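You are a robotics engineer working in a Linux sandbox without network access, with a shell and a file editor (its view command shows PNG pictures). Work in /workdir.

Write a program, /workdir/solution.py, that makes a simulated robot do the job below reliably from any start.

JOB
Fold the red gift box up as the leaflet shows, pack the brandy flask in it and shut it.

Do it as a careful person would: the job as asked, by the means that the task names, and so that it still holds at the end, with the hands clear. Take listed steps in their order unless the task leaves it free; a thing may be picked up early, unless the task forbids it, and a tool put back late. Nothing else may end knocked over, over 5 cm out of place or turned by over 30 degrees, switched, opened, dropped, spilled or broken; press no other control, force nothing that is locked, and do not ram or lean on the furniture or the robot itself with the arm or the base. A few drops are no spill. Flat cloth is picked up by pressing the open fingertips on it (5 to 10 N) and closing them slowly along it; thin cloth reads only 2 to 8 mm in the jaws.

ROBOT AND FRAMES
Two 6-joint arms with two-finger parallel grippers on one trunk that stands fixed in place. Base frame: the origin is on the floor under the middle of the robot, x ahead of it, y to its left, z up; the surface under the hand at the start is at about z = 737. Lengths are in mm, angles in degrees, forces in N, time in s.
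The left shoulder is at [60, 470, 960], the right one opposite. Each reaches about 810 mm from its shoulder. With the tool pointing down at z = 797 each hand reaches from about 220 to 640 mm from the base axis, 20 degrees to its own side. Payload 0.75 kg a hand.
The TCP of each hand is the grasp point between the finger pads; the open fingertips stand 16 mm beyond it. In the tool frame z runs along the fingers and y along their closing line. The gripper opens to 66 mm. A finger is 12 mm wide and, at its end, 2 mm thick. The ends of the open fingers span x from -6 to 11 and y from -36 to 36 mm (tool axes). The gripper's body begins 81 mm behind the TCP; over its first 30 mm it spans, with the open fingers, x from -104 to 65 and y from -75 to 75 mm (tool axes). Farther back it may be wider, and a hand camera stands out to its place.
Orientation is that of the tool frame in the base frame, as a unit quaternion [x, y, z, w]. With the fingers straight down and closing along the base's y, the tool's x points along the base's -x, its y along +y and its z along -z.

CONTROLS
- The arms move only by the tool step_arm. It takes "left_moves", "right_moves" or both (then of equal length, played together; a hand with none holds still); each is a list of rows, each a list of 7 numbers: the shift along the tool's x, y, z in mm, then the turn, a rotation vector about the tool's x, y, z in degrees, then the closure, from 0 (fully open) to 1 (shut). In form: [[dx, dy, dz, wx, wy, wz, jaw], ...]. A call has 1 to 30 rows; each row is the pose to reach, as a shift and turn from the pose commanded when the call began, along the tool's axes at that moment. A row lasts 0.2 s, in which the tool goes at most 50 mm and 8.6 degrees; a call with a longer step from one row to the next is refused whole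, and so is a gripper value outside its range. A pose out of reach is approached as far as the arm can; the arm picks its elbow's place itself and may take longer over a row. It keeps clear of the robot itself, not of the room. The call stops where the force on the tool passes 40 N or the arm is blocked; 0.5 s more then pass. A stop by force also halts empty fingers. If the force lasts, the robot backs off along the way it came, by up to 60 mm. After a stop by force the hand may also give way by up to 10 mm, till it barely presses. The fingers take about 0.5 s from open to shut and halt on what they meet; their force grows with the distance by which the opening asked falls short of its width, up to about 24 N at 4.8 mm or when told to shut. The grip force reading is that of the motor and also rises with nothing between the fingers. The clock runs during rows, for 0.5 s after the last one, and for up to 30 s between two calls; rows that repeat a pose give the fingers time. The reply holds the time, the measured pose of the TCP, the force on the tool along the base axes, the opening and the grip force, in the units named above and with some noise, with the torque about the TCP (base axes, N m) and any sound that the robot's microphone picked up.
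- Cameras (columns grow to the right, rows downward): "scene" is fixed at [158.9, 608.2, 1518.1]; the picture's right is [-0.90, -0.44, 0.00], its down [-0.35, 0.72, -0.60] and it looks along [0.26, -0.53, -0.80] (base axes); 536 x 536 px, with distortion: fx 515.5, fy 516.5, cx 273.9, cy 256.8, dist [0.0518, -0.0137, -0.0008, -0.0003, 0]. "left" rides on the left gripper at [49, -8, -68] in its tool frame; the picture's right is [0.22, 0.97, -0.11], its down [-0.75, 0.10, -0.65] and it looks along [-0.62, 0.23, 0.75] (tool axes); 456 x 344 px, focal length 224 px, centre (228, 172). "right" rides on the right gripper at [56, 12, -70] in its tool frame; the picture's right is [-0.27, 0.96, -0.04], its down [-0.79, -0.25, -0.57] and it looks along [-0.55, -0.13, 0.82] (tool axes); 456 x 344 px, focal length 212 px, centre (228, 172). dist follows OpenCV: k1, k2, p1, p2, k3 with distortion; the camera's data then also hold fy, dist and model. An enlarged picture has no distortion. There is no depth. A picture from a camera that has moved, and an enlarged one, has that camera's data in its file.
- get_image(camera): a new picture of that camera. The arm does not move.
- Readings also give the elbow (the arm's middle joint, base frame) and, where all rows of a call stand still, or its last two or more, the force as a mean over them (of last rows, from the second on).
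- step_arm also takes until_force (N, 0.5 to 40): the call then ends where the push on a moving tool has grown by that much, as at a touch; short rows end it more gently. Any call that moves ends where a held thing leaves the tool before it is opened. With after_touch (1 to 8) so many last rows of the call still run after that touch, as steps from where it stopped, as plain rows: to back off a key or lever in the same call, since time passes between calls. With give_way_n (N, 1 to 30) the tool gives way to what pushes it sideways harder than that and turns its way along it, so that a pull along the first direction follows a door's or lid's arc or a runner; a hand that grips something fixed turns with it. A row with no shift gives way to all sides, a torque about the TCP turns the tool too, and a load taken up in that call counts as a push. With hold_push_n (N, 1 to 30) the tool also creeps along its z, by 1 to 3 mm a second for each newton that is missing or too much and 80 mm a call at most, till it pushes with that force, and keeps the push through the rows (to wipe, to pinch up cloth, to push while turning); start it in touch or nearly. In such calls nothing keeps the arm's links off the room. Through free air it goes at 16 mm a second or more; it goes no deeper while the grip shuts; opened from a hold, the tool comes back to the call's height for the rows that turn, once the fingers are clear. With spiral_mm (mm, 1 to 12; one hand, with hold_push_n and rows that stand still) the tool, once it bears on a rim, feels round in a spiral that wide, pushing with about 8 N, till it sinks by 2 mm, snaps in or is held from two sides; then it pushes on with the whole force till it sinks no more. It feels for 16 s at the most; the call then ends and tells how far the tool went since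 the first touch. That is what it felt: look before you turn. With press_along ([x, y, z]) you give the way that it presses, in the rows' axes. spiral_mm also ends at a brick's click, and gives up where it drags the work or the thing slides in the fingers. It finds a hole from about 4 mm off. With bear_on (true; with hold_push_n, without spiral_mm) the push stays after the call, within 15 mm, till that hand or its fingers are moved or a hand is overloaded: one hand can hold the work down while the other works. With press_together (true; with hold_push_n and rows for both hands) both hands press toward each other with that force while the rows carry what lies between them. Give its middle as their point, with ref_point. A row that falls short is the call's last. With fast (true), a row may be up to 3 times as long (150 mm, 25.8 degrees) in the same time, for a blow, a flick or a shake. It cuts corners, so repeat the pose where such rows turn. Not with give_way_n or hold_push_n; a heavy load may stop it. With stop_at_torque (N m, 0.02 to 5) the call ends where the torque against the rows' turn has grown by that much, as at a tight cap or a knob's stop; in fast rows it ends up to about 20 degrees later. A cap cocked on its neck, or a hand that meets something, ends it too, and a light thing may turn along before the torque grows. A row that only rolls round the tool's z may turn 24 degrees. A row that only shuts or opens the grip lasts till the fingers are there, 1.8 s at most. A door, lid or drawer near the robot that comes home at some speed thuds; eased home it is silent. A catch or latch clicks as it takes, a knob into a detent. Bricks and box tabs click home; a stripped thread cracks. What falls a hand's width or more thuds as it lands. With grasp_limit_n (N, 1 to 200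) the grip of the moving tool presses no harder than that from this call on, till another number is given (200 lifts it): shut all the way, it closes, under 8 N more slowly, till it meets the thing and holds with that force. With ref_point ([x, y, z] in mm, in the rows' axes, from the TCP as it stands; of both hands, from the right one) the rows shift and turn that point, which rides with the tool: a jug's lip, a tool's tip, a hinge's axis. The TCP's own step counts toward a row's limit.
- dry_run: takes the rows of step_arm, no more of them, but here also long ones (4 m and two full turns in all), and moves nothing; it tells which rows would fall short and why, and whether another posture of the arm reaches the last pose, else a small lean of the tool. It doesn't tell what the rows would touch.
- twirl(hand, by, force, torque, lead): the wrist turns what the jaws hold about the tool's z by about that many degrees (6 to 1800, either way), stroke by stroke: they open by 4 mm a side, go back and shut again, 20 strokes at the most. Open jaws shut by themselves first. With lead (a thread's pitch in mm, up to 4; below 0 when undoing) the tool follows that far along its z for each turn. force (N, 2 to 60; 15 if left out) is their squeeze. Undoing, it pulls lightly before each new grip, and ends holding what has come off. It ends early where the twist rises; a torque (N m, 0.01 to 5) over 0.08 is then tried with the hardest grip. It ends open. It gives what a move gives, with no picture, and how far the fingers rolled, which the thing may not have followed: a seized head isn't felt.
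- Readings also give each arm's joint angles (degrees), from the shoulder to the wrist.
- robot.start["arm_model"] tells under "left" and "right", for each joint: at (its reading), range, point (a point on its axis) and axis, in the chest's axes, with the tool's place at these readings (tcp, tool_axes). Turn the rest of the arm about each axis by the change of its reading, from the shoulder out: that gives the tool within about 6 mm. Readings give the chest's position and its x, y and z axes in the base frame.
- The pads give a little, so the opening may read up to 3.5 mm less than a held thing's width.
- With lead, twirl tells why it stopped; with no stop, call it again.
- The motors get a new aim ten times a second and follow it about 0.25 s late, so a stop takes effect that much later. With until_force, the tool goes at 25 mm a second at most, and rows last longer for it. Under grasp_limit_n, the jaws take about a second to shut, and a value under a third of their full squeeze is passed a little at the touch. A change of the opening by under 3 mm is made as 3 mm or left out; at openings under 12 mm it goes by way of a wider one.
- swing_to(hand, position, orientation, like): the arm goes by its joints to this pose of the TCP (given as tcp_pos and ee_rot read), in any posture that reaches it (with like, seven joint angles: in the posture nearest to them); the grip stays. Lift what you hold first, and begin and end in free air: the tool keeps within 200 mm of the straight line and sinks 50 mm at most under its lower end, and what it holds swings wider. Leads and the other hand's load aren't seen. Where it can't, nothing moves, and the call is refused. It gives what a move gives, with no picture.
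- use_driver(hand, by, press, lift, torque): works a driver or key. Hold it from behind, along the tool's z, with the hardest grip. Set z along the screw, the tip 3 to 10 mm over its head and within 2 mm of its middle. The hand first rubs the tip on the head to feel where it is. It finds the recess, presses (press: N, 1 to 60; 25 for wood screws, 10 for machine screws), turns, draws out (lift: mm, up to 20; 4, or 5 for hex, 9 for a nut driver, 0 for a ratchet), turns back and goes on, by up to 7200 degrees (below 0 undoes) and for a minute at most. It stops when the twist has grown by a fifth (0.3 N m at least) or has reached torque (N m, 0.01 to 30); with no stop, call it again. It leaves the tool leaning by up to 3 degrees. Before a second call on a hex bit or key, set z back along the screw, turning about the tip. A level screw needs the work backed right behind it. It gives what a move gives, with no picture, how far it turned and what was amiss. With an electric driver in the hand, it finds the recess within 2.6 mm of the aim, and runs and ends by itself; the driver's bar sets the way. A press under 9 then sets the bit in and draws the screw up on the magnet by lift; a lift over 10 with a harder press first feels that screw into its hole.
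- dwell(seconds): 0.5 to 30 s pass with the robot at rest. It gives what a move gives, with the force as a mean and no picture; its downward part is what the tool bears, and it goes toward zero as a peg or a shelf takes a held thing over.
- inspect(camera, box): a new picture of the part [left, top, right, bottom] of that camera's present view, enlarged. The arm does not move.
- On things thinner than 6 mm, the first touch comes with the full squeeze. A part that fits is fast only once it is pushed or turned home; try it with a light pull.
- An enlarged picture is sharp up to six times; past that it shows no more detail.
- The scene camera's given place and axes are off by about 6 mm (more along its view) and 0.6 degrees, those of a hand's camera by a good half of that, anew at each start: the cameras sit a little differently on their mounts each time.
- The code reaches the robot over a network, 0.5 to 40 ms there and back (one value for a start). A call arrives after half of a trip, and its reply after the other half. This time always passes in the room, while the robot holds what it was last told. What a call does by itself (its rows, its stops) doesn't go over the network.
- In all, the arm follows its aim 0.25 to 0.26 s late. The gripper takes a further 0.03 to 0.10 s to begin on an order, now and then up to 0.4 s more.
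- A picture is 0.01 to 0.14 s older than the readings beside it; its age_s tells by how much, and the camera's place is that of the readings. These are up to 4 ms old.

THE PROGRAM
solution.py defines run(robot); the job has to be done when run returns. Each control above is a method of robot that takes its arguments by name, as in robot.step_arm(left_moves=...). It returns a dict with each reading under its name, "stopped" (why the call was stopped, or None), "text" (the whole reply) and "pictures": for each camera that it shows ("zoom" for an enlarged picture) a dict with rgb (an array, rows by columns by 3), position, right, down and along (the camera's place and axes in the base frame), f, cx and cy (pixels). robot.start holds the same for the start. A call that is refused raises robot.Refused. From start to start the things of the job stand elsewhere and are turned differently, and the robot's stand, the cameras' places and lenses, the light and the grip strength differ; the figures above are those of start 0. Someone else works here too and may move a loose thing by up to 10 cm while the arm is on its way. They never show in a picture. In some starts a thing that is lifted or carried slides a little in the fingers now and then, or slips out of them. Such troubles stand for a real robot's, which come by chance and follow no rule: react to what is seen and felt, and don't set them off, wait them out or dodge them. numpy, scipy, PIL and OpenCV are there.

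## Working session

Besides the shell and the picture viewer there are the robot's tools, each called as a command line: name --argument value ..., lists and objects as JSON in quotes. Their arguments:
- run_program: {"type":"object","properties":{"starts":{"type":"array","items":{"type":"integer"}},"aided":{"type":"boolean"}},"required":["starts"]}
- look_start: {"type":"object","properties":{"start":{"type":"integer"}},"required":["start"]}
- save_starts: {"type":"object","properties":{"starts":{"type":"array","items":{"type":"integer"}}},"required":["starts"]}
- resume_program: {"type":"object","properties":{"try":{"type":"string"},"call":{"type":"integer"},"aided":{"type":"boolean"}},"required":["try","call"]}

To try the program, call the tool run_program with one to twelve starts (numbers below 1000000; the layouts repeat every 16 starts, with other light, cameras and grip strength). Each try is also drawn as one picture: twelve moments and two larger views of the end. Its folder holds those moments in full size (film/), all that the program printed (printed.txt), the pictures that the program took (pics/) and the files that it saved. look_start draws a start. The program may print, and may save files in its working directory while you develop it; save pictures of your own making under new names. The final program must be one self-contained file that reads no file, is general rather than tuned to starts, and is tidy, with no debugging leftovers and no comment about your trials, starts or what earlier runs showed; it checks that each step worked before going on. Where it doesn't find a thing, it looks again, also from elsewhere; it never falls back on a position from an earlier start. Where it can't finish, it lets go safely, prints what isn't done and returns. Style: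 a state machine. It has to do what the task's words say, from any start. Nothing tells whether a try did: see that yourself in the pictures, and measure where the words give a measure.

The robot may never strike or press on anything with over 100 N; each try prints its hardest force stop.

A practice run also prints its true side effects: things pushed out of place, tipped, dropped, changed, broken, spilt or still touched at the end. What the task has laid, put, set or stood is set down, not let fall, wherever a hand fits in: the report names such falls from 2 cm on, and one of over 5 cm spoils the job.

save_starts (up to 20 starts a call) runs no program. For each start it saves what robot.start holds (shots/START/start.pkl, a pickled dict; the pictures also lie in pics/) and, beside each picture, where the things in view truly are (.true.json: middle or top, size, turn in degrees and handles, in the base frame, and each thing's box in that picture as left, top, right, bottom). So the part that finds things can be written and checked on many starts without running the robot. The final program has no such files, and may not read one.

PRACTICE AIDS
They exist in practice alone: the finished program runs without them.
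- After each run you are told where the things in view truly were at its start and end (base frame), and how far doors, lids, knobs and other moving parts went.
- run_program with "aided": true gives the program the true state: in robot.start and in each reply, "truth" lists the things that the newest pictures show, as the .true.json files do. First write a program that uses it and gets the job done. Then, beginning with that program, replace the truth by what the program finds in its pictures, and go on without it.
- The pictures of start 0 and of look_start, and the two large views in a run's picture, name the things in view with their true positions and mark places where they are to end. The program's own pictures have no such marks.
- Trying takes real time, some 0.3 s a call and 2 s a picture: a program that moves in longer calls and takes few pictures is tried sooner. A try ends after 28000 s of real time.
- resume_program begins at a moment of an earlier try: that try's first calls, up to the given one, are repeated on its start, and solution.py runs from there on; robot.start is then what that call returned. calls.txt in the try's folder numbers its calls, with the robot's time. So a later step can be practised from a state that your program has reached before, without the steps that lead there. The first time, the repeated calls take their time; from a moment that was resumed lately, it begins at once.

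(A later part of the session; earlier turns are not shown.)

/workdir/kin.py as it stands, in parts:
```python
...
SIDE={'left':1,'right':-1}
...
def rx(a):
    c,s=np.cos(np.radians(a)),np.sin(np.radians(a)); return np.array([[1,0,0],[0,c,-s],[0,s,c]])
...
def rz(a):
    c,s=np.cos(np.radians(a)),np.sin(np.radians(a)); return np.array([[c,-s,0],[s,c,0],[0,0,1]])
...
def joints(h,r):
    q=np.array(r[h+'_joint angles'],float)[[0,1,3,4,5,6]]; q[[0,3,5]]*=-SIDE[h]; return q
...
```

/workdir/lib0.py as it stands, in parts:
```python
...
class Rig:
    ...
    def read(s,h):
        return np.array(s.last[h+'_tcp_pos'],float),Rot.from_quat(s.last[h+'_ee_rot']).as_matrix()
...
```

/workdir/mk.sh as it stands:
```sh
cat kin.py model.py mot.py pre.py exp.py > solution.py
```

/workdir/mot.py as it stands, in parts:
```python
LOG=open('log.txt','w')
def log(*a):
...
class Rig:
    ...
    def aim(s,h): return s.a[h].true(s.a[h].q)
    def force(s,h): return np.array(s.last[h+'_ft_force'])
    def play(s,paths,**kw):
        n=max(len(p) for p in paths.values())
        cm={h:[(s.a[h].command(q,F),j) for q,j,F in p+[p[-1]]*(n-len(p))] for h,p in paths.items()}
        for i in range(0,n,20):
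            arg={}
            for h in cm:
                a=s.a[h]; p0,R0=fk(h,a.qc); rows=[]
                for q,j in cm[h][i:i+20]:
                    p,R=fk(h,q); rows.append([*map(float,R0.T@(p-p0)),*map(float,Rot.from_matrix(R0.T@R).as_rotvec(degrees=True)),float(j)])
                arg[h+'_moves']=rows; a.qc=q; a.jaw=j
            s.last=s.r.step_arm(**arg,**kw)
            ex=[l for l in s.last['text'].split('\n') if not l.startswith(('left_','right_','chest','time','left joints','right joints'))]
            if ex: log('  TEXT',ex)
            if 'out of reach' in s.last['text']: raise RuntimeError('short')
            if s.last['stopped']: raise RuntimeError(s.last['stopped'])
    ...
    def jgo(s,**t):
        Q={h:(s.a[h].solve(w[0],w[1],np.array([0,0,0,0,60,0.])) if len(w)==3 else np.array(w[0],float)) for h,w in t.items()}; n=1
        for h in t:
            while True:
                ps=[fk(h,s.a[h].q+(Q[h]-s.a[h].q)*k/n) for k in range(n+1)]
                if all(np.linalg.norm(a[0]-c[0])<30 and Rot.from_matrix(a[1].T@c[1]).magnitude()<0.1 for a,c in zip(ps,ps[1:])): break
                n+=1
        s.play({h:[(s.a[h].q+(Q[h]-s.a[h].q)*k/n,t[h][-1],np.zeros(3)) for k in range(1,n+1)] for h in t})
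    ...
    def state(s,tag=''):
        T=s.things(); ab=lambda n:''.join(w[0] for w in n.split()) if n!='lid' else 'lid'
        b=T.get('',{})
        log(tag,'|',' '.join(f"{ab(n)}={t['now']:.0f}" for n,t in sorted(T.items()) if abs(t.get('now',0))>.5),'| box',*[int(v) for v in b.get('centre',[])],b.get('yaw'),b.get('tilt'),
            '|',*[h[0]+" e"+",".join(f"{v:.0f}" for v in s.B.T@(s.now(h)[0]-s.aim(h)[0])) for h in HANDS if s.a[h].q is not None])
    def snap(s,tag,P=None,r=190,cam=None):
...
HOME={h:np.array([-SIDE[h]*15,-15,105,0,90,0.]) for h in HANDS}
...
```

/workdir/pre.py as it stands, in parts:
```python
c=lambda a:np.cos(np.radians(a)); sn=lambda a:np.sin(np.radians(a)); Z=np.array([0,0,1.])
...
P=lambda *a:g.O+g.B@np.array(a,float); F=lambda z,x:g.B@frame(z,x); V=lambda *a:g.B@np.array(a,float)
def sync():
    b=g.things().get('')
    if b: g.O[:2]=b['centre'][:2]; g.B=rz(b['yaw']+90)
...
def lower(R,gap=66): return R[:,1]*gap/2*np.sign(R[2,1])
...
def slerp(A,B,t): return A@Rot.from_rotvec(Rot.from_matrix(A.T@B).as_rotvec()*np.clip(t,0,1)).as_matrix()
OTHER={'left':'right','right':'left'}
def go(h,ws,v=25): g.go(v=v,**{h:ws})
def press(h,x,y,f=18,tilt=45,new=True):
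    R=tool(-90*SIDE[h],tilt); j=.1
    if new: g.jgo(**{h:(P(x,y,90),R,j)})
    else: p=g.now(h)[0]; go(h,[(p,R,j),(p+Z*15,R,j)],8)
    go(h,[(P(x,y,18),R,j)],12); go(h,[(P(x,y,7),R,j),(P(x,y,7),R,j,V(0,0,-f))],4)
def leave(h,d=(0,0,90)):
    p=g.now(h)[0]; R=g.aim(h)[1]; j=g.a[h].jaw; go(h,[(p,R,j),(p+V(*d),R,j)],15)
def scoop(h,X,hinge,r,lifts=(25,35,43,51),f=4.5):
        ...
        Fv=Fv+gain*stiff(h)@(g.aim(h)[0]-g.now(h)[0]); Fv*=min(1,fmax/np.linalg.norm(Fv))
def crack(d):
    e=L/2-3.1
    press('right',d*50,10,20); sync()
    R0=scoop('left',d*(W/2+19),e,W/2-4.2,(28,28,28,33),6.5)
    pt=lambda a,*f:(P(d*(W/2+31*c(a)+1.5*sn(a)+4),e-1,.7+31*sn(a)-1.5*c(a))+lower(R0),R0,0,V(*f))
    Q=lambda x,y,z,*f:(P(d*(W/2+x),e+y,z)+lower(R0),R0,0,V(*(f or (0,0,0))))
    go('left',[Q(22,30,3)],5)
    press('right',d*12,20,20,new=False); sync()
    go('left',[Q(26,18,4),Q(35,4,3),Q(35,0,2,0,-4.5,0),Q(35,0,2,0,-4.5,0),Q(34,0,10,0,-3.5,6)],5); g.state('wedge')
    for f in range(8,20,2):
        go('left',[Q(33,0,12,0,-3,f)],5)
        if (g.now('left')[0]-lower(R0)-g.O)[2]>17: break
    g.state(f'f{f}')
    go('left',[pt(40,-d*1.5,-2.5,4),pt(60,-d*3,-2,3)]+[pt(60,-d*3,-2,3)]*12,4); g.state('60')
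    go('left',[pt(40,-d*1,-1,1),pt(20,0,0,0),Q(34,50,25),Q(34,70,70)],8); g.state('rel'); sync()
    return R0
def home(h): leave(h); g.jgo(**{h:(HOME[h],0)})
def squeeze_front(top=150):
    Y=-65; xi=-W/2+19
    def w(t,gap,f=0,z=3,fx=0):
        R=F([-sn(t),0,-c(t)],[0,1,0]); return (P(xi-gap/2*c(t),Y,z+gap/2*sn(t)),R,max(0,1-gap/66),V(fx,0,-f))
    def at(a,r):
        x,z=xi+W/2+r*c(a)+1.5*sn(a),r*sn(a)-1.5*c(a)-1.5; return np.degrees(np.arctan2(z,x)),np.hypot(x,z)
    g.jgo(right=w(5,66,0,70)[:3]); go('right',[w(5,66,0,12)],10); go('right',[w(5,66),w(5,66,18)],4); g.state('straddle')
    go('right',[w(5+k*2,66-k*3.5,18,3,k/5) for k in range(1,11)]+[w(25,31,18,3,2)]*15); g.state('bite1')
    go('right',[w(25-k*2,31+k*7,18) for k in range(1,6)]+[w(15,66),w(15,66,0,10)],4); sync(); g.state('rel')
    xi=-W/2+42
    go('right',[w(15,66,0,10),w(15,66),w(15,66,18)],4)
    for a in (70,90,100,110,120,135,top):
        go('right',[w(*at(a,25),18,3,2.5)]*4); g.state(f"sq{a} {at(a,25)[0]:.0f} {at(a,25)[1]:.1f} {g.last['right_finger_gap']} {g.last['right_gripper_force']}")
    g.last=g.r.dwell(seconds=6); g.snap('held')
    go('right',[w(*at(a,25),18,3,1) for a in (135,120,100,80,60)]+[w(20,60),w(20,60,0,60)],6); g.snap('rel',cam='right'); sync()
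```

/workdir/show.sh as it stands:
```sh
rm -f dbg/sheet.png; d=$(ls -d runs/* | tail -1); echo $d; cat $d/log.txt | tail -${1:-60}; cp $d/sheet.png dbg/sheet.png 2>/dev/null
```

run_program --starts '[1]' --aided true

```text
start 1: the program ran to its end; ended at 173 s after 80 calls; force stops 1, the hardest at 40 N; side effects: gift box is still touched; gift box left back ear is still touched; picture: runs/024_start1/film.png
truly, at the start (base frame, mm): red gift box middle [386.0, -28.0, 744.0], turned -104.0 degrees; brandy flask middle [417.0, -240.0, 755.0], turned -163.0 degrees; red gift box inside top [390.0, -29.0, 745.0], turned -104.0 degrees; red gift box left front ear middle [345.0, 97.0, 744.0], turned to -0.0 degrees (shut 90.0, open 0.0); red gift box left outer wall middle [414.0, 85.0, 744.0], turned to -0.0 degrees (shut 90.0, open 0.0); red gift box left wall top middle [420.0, 110.0, 744.0], turned to 0.0 degrees (shut 90.0, open 0.0); red gift box left inner wall middle [426.0, 134.0, 744.0], turned to 0.0 degrees (shut 90.0, open 0.0); red gift box front wall middle [317.0, -11.0, 744.0], turned to 0.0 degrees (shut 90.0, open 0.0); red gift box left back ear middle [481.0, 63.0, 744.0], turned to 0.0 degrees (shut 90.0, open 0.0); red gift box back wall middle [456.0, -46.0, 744.0], turned to -0.0 degrees (shut 90.0, open 0.0); red gift box left lid wing middle [548.0, 33.0, 744.0], turned to 0.0 degrees (shut 90.0, open 0.0); red gift box right inner wall middle [346.0, -191.0, 744.0], turned to 0.0 degrees (shut 90.0, open 0.0); red gift box right front ear middle [291.0, -120.0, 744.0], turned to -0.0 degrees (shut 90.0, open 0.0); red gift box right back ear middle [427.0, -154.0, 744.0], turned to 0.0 degrees (shut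 90.0, open 0.0); red gift box right wall top middle [352.0, -167.0, 744.0], turned to 0.0 degrees (shut 90.0, open 0.0); red gift box right outer wall middle [358.0, -142.0, 744.0], turned to -0.0 degrees (shut 90.0, open 0.0)
truly, at the end (base frame, mm): red gift box middle [416.0, -26.0, 745.0], turned -105.0 degrees; brandy flask middle [421.0, -247.0, 755.0], turned -159.0 degrees; red gift box inside top [420.0, -27.0, 746.0], turned -105.0 degrees; red gift box left back ear middle [510.0, 61.0, 761.0], turned to 35.6 degrees (shut 90.0, open 0.0); red gift box back wall middle [486.0, -44.0, 748.0], turned to 6.9 degrees (shut 90.0, open 0.0); red gift box left lid wing middle [578.0, 33.0, 757.0], turned to 0.0 degrees (shut 90.0, open 0.0); red gift box front wall middle [348.0, -9.0, 750.0], turned to 16.5 degrees (shut 90.0, open 0.0); red gift box left outer wall middle [446.0, 87.0, 745.0], turned to 0.0 degrees (shut 90.0, open 0.0); red gift box lid middle [553.0, -62.0, 757.0], turned to 0.0 degrees (shut 90.0, open 0.0); red gift box left wall top middle [452.0, 112.0, 745.0], turned to 0.0 degrees (shut 90.0, open 0.0); red gift box left inner wall middle [458.0, 136.0, 746.0], turned to 0.0 degrees (shut 90.0, open 0.0); red gift box right outer wall middle [387.0, -139.0, 744.0], turned to 0.9 degrees (shut 90.0, open 0.0); red gift box left front ear middle [379.0, 98.0, 758.0], turned to 19.9 degrees (shut 90.0, open 0.0); red gift box right back ear middle [456.0, -152.0, 747.0], turned to 0.6 degrees (shut 90.0, open 0.0); red gift box right front ear middle [321.0, -117.0, 750.0], turned to 0.2 degrees (shut 90.0, open 0.0); red gift box tuck flap middle [616.0, -79.0, 765.0], turned to -0.0 degrees (shut 90.0, open 0.0)
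truly, parts that move: red gift box left front ear turns from 90 (shut) to 0 (open) degrees: -0 at the start, -0 to 39.9 on the way, 19.9 at the end; red gift box left outer wall turns from 90 (shut) to 0 (open) degrees: -0 at the start, -0 to 0.1 on the way, 0 at the end; red gift box left wall top turns from 90 (shut) to 0 (open) degrees: 0 at the start, 0 to 0 on the way, 0 at the end; red gift box left inner wall turns from 90 (shut) to 0 (open) degrees: 0 at the start, 0 to 0 on the way, 0 at the end; red gift box front wall turns from 90 (shut) to 0 (open) degrees: 0 at the start, 0 to 37.8 on the way, 16.5 at the end; red gift box left back ear turns from 90 (shut) to 0 (open) degrees: 0 at the start, 0 to 37.3 on the way, 35.6 at the end; red gift box back wall turns from 90 (shut) to 0 (open) degrees: -0 at the start, -0 to 12.7 on the way, 6.9 at the end; red gift box left lid wing turns from 90 (shut) to 0 (open) degrees: 0 at the start, 0 to 0 on the way, 0 at the end
```

```bash
cd /workdir && sh show.sh
```

```text
runs/024_start1
push -0.2 |  | box 387 -27 744 -104.0 0 | l e1,3,2 r e-0,1,0
 lift28 | lfe=25 | box 387 -27 744 -104.0 0 | l e-2,0,0 r e-0,1,0
 rel | lfe=7 | box 387 -27 744 -104.0 0 | l e-2,-1,-0 r e-1,1,0
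push -23.8 | lfe=20 | box 387 -27 744 -104.0 0 | l e-16,-21,3 r e-0,1,0
wedge | fw=13 lfe=36 | box 387 -26 744 -104.0 0 | l e-2,-1,-2 r e0,1,-0
f16 | fw=32 lfe=40 | box 387 -26 744 -104.0 0 | l e-2,-1,8 r e0,1,-0
60 | fw=38 lfe=39 | box 389 -28 744 -105.0 0 | l e-7,0,-5 r e3,0,0
rel | fw=18 lfe=20 | box 390 -28 744 -105.0 0 | l e-1,-0,0 r e3,0,0
straddle | fw=18 lfe=20 | box 390 -27 744 -106.0 0 | l e-0,-0,1 r e-1,-1,1
bite1 | fw=36 lfe=20 | box 413 -24 744 -104.0 0 | l e-0,-0,1 r e-6,6,5
rel | fw=16 lfe=20 | box 411 -28 744 -104.0 0 | l e-0,-0,1 r e-1,-2,-3
sq70 22 56.2 53.8 0.0 | fw=16 lfe=20 | box 412 -28 744 -104.0 0 | l e-0,-0,1 r e2,1,1
sq90 28 49.4 47.0 0.0 | fw=16 lfe=20 | box 412 -28 744 -104.0 0 | l e-0,-0,1 r e2,1,1
sq100 31 45.6 46.7 0.0 | fw=16 lfe=20 | box 414 -27 744 -104.0 0 | l e-0,-0,1 r e2,2,1
sq110 33 41.5 39.0 0.1 | fw=16 lfe=20 | box 414 -27 744 -104.0 0 | l e-0,-0,1 r e4,2,1
sq120 34 37.2 38.7 0.2 | fw=16 lfe=20 | box 415 -27 744 -104.0 0 | l e-0,-0,1 r e3,2,2
sq135 34 30.7 27.8 0.0 | fw=16 lfe=20 | box 414 -27 744 -104.0 0 | l e-0,-0,1 r e4,2,0
sq150 30 24.4 22.7 0.1 | fw=16 lfe=20 | box 414 -27 744 -104.0 0 | l e-0,-0,1 r e4,2,1
held | fw=16 lfe=20 | box 414 -27 744 -104.0 0 | l e-0,-0,1 r e4,2,1
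rel | fw=16 lfe=20 | box 415 -28 744 -104.0 0 | l e-0,-0,1 r e3,-2,-2
push -0.9 | fw=16 lfe=20 | box 416 -27 744 -104.0 0 | l e2,2,2 r e0,1,-1
 lift28 | fw=16 lbe=12 lfe=20 | box 416 -27 744 -104.0 0 | l e-3,3,-9 r e0,1,-1
 rel | fw=16 lfe=20 | box 416 -27 744 -104.0 0 | l e1,-2,2 r e0,2,-1
push -1.0 | fw=16 lfe=20 | box 416 -27 744 -104.0 0 | l e1,2,2 r e0,1,-1
 lift28 | fw=16 lbe=14 lfe=20 | box 416 -27 744 -104.0 0 | l e-3,2,-8 r e0,1,-1
 rel | fw=16 lfe=20 | box 416 -27 744 -104.0 0 | l e-1,-1,1 r e0,2,-1
push -1.0 | fw=16 lfe=20 | box 416 -27 744 -104.0 0 | l e1,2,2 r e1,1,-1
 lift28 | fw=16 lbe=11 lfe=20 | box 416 -27 744 -104.0 0 | l e-3,3,-10 r e1,1,-1
 rel | fw=16 lfe=20 | box 416 -27 744 -104.0 0 | l e0,-2,0 r e0,1,-1
push -1.1 | fw=16 lbe=1 lfe=20 | box 416 -27 744 -104.0 0 | l e-0,2,2 r e1,1,-1
 lift33 | fw=16 lbe=16 lfe=20 | box 416 -27 744 -104.0 0 | l e-4,3,-8 r e1,1,-1
 rel | fw=16 lbe=2 lfe=20 | box 416 -27 744 -104.0 0 | l e0,-2,2 r e1,1,-1
push -22.3 | fw=16 lbe=18 lfe=20 | box 416 -27 744 -104.0 0 | l e-9,-19,3 r e1,1,-1
wedge | bw=8 fw=16 lbe=36 lfe=20 rbe=1 row=1 | box 416 -27 744 -105.0 0 | l e-1,1,-5 r e0,1,-0
  TEXT ['stops so far: 1, the hardest at 40 N', 'stopped in row 1 (left hand): the force on the tool passed its limit at 40 N (the readings are from after the stop); the commanded pose is now the measured one']
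olution.py", line 277, in main
    R0=crack(1)
  File "solution.py", line 253, in crack
    go('left',[Q(33,0,12,0,-3,f)],5)
    ~~^^^^^^^^^^^^^^^^^^^^^^^^^^^^^^
  File "solution.py", line 215, in go
    def go(h,ws,v=25): g.go(v=v,**{h:ws})
                       ~~~~^^^^^^^^^^^^^^
  File "solution.py", line 157, in go
    s.play(paths)
    ~~~~~~^^^^^^^
  File "solution.py", line 144, in play
    if s.last['stopped']: raise RuntimeError(s.last['stopped'])
                          ^^^^^^^^^^^^^^^^^^^^^^^^^^^^^^^^^^^^^
RuntimeError: stopped in row 1 (left hand): the force on the tool passed its limit at 40 N (the readings are from after the stop); the commanded pose is now the measured one
```

```bash
cd /workdir
python - <<'E'
s=open('mot.py').read()
s=s.replace("""        n=max(len(p) for p in paths.values())
""","""        n=max(len(p) for p in paths.values())
        for h in paths: s.a[h].q=joints(h,s.last)
""")
s=s.replace("""            ex=[l for""","""            for h in cm: print(SIDE[h],*s.a[h].qc,*joints(h,s.last),*s.a[h].F,*s.force(h),file=DATA,flush=True)
            ex=[l for""")
s=s.replace("LOG=open('log.txt','w')","LOG=open('log.txt','w'); DATA=open('data.txt','w')")
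open('mot.py','w').write(s)
s=open('pre.py').read()
s=s[:s.index('def crack(d)')]+'''def home(h): leave(h); g.jgo(**{h:(HOME[h],0)})
def wall(h,d,lean,top,move=(0,0,0)):
    s=SIDE[h]; o=OTHER[h]; e=L/2-3.1; r=27; Y=e-12
    press(o,d*50,s*10,20); sync()
    R0=scoop(h,d*(W/2+19),e,W/2-4.2,(28,28,28,33),6.5); sg=np.sign(R0[2,1])
    Q=lambda x,y,z,*f:(P(d*(W/2+x),s*y,z)+lower(R0),R0,0,V(*(f or (0,0,0))))
    go(h,[Q(22,e+30,3)],5)
    press(o,0,-s*(L/2+H+25),12,30,new=False); sync()
    go(h,[Q(r,e+15,6),Q(r,e+3,9),Q(r,e-6,6,0,-s,0),Q(r,Y,8,0,-s*.5,0)],4); g.state('under')
    def local(a):
        up=np.array([d*c(a),0,sn(a)]); z=-(up*c(lean)+np.array([0,s,0])*sn(lean)); y=sg*np.array([-d*sn(a),0,c(a)]); return np.column_stack([np.cross(y,z),y,z])
    piv=np.array([0,-s*(L/2+.75*H),1.5])
    def pt(a,psi,gap,R=None,dz=0):
        T=rx(s*psi); R=g.B@T@local(a) if R is None else R
        return (P(*(piv+T@(np.array([d*(W/2+r*c(a)),s*Y,1.5+r*sn(a)])-piv)))+Z*dz+R[:,1]*sg*(gap-3)/2,R,1-gap/66 if gap>4 else 1)
    R1=pt(0,22,66)[1]
    go(h,[pt(0,psi,66,slerp(R0,R1,(psi-4)/18)) for psi in range(4,23,2)],8); g.state('lifted')
    go(h,[pt(0,22,k) for k in (50,35,20,8,3,3,3)],10); g.snap(f"pinch {g.last[h+'_finger_gap']} {g.last[h+'_gripper_force']}",cam=o)
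    leave(o,(0,-s*40,100))
    go(h,[pt(a,22*(1-a/50),3,dz=a) for a in range(5,51,5)],10); g.state('50')
    go(h,[pt(60,0,3,dz=25),pt(70,0,3,dz=0)],10); g.state('70')
    O,B=g.O.copy(),g.B.copy(); ws=[]
    for t in np.linspace(0,1,6): g.O=O+np.r_[move[:2],0]*t; g.B=rz(move[2]*t)@B; ws.append(pt(70,0,3,dz=2))
    go(h,ws,15); g.state('moved')
    go(h,[pt(a,0,3,dz=-3) for a in np.linspace(75,top,8)],10); g.last=g.r.dwell(seconds=5); g.snap('top',cam=o)
    a=top*.6-4
    go(h,[pt(b,0,3,dz=-2) for b in np.linspace(top,a,8)]+[(*pt(a,0,3)[:2],.7)]*3,10)
    p,R=g.aim(h); go(h,[(p-R[:,2]*110,R,.7)],15); g.snap('out',cam=h); sync()
'''
open('pre.py','w').write(s)
E
cat > exp.py <<'E'
def main(robot):
    wall('left',-1,45,120,(-30,90,14))
    wall('left',1,52,115)
E
sh mk.sh; python fake.py
```

```text
   !! {'rq4': 7} ;    !! {'rq4': 7} ; push -25.8 ;    !! {'rq4': 3} ;    !! {'rq4': 5} ; under ; ^^^^^^^^^^^^^^^^^^^^^^^^^^^^^^^^^^^^^^^^^^^^^^^^^^^^^^^^^^^^^^^^^ ;   File "solution.py", line 217, in go ;     def go(h,ws,v=25): g.go(v=v,**{h:ws}) ;                        ~~~~^^^^^^^^^^^^^^ ;   File "solution.py", line 157, in go ;     q=s.a[h].solve(p+(W[h][0]-p)*k/n,R@Rot.from_rotvec(rv[h]*k/n).as_matrix(),q); paths[h].append((q,j+(W[h][2]-j)*k/n,F+(W[h][3]-F)*k/n)) ;   File "solution.py", line 114, in solve ;     if q is None or not ok(q-s.off,1): raise ValueError(f'unreachable {s.h} {p} {R[:,2]} {q}') ;                                        ^^^^^^^^^^^^^^^^^^^^^^^^^^^^^^^^^^^^^^^^^^^^^^^^^^^^^^^ ; ValueError: unreachable left [325.   41.  850.2] [ 0.5 -0.8 -0.3] [-59.6  29.  132.  176.9  55.7 107. ] ;  ; 
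```

```bash
cd /workdir && wc -l *.py && cat kin.py model.py
```

```text
    3 exp.py
   38 fake.py
   54 kin.py
   59 lib0.py
   42 model.py
   97 mot.py
   79 pre.py
  275 solution.py
   37 t1.py
   24 t2.py
   15 t3.py
   21 t4.py
   13 t5.py
    8 t6.py
   49 vis0.py
  814 total
import numpy as np, cv2, pickle, json
from scipy.spatial.transform import Rotation as Rot
from scipy.optimize import least_squares
HANDS=('left','right')
SIDE={'left':1,'right':-1}
np.set_printoptions(precision=1,suppress=True,linewidth=200)
def unit(v):
    v=np.asarray(v,float); return v/np.linalg.norm(v)
def frame(z,x):
    z=unit(z); x=np.asarray(x,float); x=unit(x-z*(x@z)); return np.column_stack([x,np.cross(z,x),z])
DOWN=frame([0,0,-1],[-1,0,0])
def rx(a):
    c,s=np.cos(np.radians(a)),np.sin(np.radians(a)); return np.array([[1,0,0],[0,c,-s],[0,s,c]])
def ry(a):
    c,s=np.cos(np.radians(a)),np.sin(np.radians(a)); return np.array([[c,0,s],[0,1,0],[-s,0,c]])
def rz(a):
    c,s=np.cos(np.radians(a)),np.sin(np.radians(a)); return np.array([[c,-s,0],[s,c,0],[0,0,1]])
UP=np.array([59.55,0,300.]); L1=np.linalg.norm(UP); L2=300.; L3=199.8
LO=np.array([-175,-104,2,-175,-105,-175.]); HI=np.array([175,70,178,175,126,175.])
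def shoulder(h): return np.array([60,470*SIDE[h],960.])
def chain(h,q):
    A=rz(q[0]); B=A@ry(q[1]); C=B@ry(q[2]-90); D=C@rx(q[3]); E=D@ry(q[4]); F=E@rx(q[5])
    s=shoulder(h); e=s+B@UP; w=e+C[:,0]*L2; p=w+E[:,0]*L3
    return p,F@ry(90),np.array([s,s,e,w,w,w]),np.array([A[:,2],A[:,1],A[:,1],C[:,0],D[:,1],E[:,0]])
def fk(h,q): return chain(h,q)[:2]
def jac(h,q,off=0):
    p,R,o,a=chain(h,q); return np.vstack([np.cross(a,p+R[:,2]*off-o).T,a.T])
def wrap(a): return (np.asarray(a)+180)%360-180
def ik_all(h,p,R):
    w=p-R[:,2]*L3-shoulder(h); r=np.hypot(w[0],w[1]); d=np.linalg.norm(w)
    if d>L1+L2-0.5: return []
    az=np.degrees(np.arctan2(w[1],w[0])); el=np.degrees(np.arctan2(w[2],r))
    up=el+np.degrees(np.arccos((L1*L1+d*d-L2*L2)/(2*L1*d))); fo=el-np.degrees(np.arccos((L2*L2+d*d-L1*L1)/(2*L2*d)))
    q1=np.degrees(np.arctan2(UP[2],UP[0]))-up; q2=90-fo-q1
    M=(rz(az)@ry(-fo)).T@R@ry(-90)
    b=np.degrees(np.arccos(np.clip(M[0,0],-1,1))); a=np.degrees(np.arctan2(M[1,0],-M[2,0])); c=np.degrees(np.arctan2(M[0,1],M[0,2]))
    return [np.array([az,q1,q2,a,b,c]),np.array([az,q1,q2,wrap(a+180),-b,wrap(c+180)])]
def ik(h,p,R,like=np.array([0,0,0,0,60,0.])):
    s=ik_all(h,p,R)
    return min(s,key=lambda q:np.abs(q-like)[3:].sum()) if s else None
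def ok(q,m=3): return q is not None and (q>LO+m).all() and (q<HI-m).all()
def joints(h,r):
    q=np.array(r[h+'_joint angles'],float)[[0,1,3,4,5,6]]; q[[0,3,5]]*=-SIDE[h]; return q
def pose(h,r): return np.array(r[h+'_tcp_pos'],float),Rot.from_quat(r[h+'_ee_rot']).as_matrix()
def project(c,P):
    d=np.atleast_2d(P)-c['position']; z=d@c['along']; x=d@c['right']/z; y=d@c['down']/z
    if 'dist' in c:
        k1,k2,p1,p2,k3=c['dist']; r2=x*x+y*y; k=1+k1*r2+k2*r2**2+k3*r2**3
        x,y=x*k+2*p1*x*y+p2*(r2+2*x*x),y*k+p1*(r2+2*y*y)+2*p2*x*y
    return np.column_stack([c['cx']+c['f']*x,c['cy']+c.get('fy',c['f'])*y])
def zoom(robot,cam,P,r):
    u=project(cam,P)[0]; k=r*cam['f']/np.linalg.norm(P-cam['position'])
    H,W=cam['rgb'].shape[:2]
    return robot.inspect(camera='scene',box=[int(max(0,u[0]-k)),int(max(0,u[1]-k)),int(min(W,u[0]+k)),int(min(H,u[1]+k))])
THICK=3.
def net(L,W,H):
    l,w=L/2,W/2; e=l-3.1; el=w-4.2; o=l+H; m=o+6.7; i=m+H-2.7
    d=w+H; ld=W-2.7; g=l-10.8; gw=H-9.8; t=l-15.8; te=d+ld+H-6
    ear=[(w+3.8,e),(w+3.8,e+el-3.5),(w+7.8,e+el),(w+0.63*H,e+el),(w+H-3.4,e+el/2),(w+H-1.8,e)]
    wing=[(d+3.3+a*ld,g+b*gw) for a,b in ((0,0),(.012,.16),(.047,.35),(.11,.51),(.195,.68),(.42,1),(.755,1))]+[(d+ld-6.5,g)]
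    tuck=[(d+ld,t)]+[(te-22+22*np.sin(a),t-22+22*np.cos(a)) for a in np.radians([0,30,60,90])]
    both=lambda p:p+[(x,-y) for x,y in p[::-1]]
    N={'base':(None,None,None,both([(-w,l),(w,l)])),
       'front':('base',(-w,0),(-1,0),both([(-d+11,2),(-d+7.5,8),(-d,11.5),(-d,e),(-w,e)])),
       'back':('base',(w,0),(1,0),both([(w,e),(d,e)])),
       'lid':('back',(d,0),(1,0),both([(d,g),(d+ld,g)])),
       'tuck':('lid',(d+ld,0),(1,0),both(tuck))}
    for h,s in SIDE.items():
        for name,parent,y,poly in (('front ear','front',e,[(-x,y) for x,y in ear]),('back ear','back',e,ear),('wing','lid',g,wing),
                ('outer','base',l,[(w,l),(w+1.6,l+6),(w+1.6,o),(-w-1.6,o),(-w-1.6,l+6),(-w,l)]),
                ('top',h+' outer',o,[(w-2.4,o),(w-2.4,m),(2.4-w,m),(2.4-w,o)]),
                ('inner',h+' top',m,[(w-2.4,m),(w-5.8,i),(5.8-w,i),(2.4-w,m)])):
            N[f'{h} {name}']=(parent,(0,s*y),(0,s),[(x,s*y) for x,y in poly])
    return N
def fold(N,ang):
    T={}
    for name,(parent,at,out,poly) in N.items():
        if parent is None: T[name]=np.eye(3),np.array([0,0,THICK/2]); continue
        R,p=T[parent]; a=ang.get(name,0); Q=ry(-a*out[0]) if out[0] else rx(a*out[1]); at=np.array([*at,0.])
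        T[name]=R@Q,p+R@(at-Q@at)
    return T
TRUTH={'front wall':'front','back wall':'back','lid':'lid','tuck flap':'tuck'}
for h in HANDS: TRUTH.update({f'{h} {a}':f'{h} {b}' for a,b in (('front ear','front ear'),('back ear','back ear'),('lid wing','wing'),('outer wall','outer'),('wall top','top'),('inner wall','inner'))})
def hand_boxes(gap):
    B=[(-30,30,-75,75,95,120),(-106,-50,-23,23,112,155),(43,65,-20,20,80,100),(-50,60,-15,15,100,150),(-40,40,-40,40,120,235)]
    for a,b,x in ((0,10,7),(10,22,10),(22,40,14),(40,58,19),(58,95,28)):
        y=gap/2+min(28,1.5+.42*(a+b+b)/3)
        B+=[(-x,x,gap/2,y,a,b),(-x,x,-y,-gap/2,a,b)]
    B=np.array(B,float); lo,hi=B[:,::2],B[:,1::2]
    return (lo+hi)/2*[1,1,-1],(hi-lo)/2
GRID=np.array([(x,y,z) for x in (-1,0,1) for y in (-1,-.5,0,.5,1) for z in (-1,0,1)])
def hand_points(p,R,gap):
    m,r=hand_boxes(gap); return (m[:,None]+r[:,None]*GRID).reshape(-1,3)@R.T+p
def hand_dist(p,R,gap,P,first=None):
    m,r=hand_boxes(gap); d=np.abs(((P-p)@R)[:,None]-m[:first])-r[:first]
    return (np.linalg.norm(np.maximum(d,0),axis=2)+np.minimum(d.max(2),0)).min()
```

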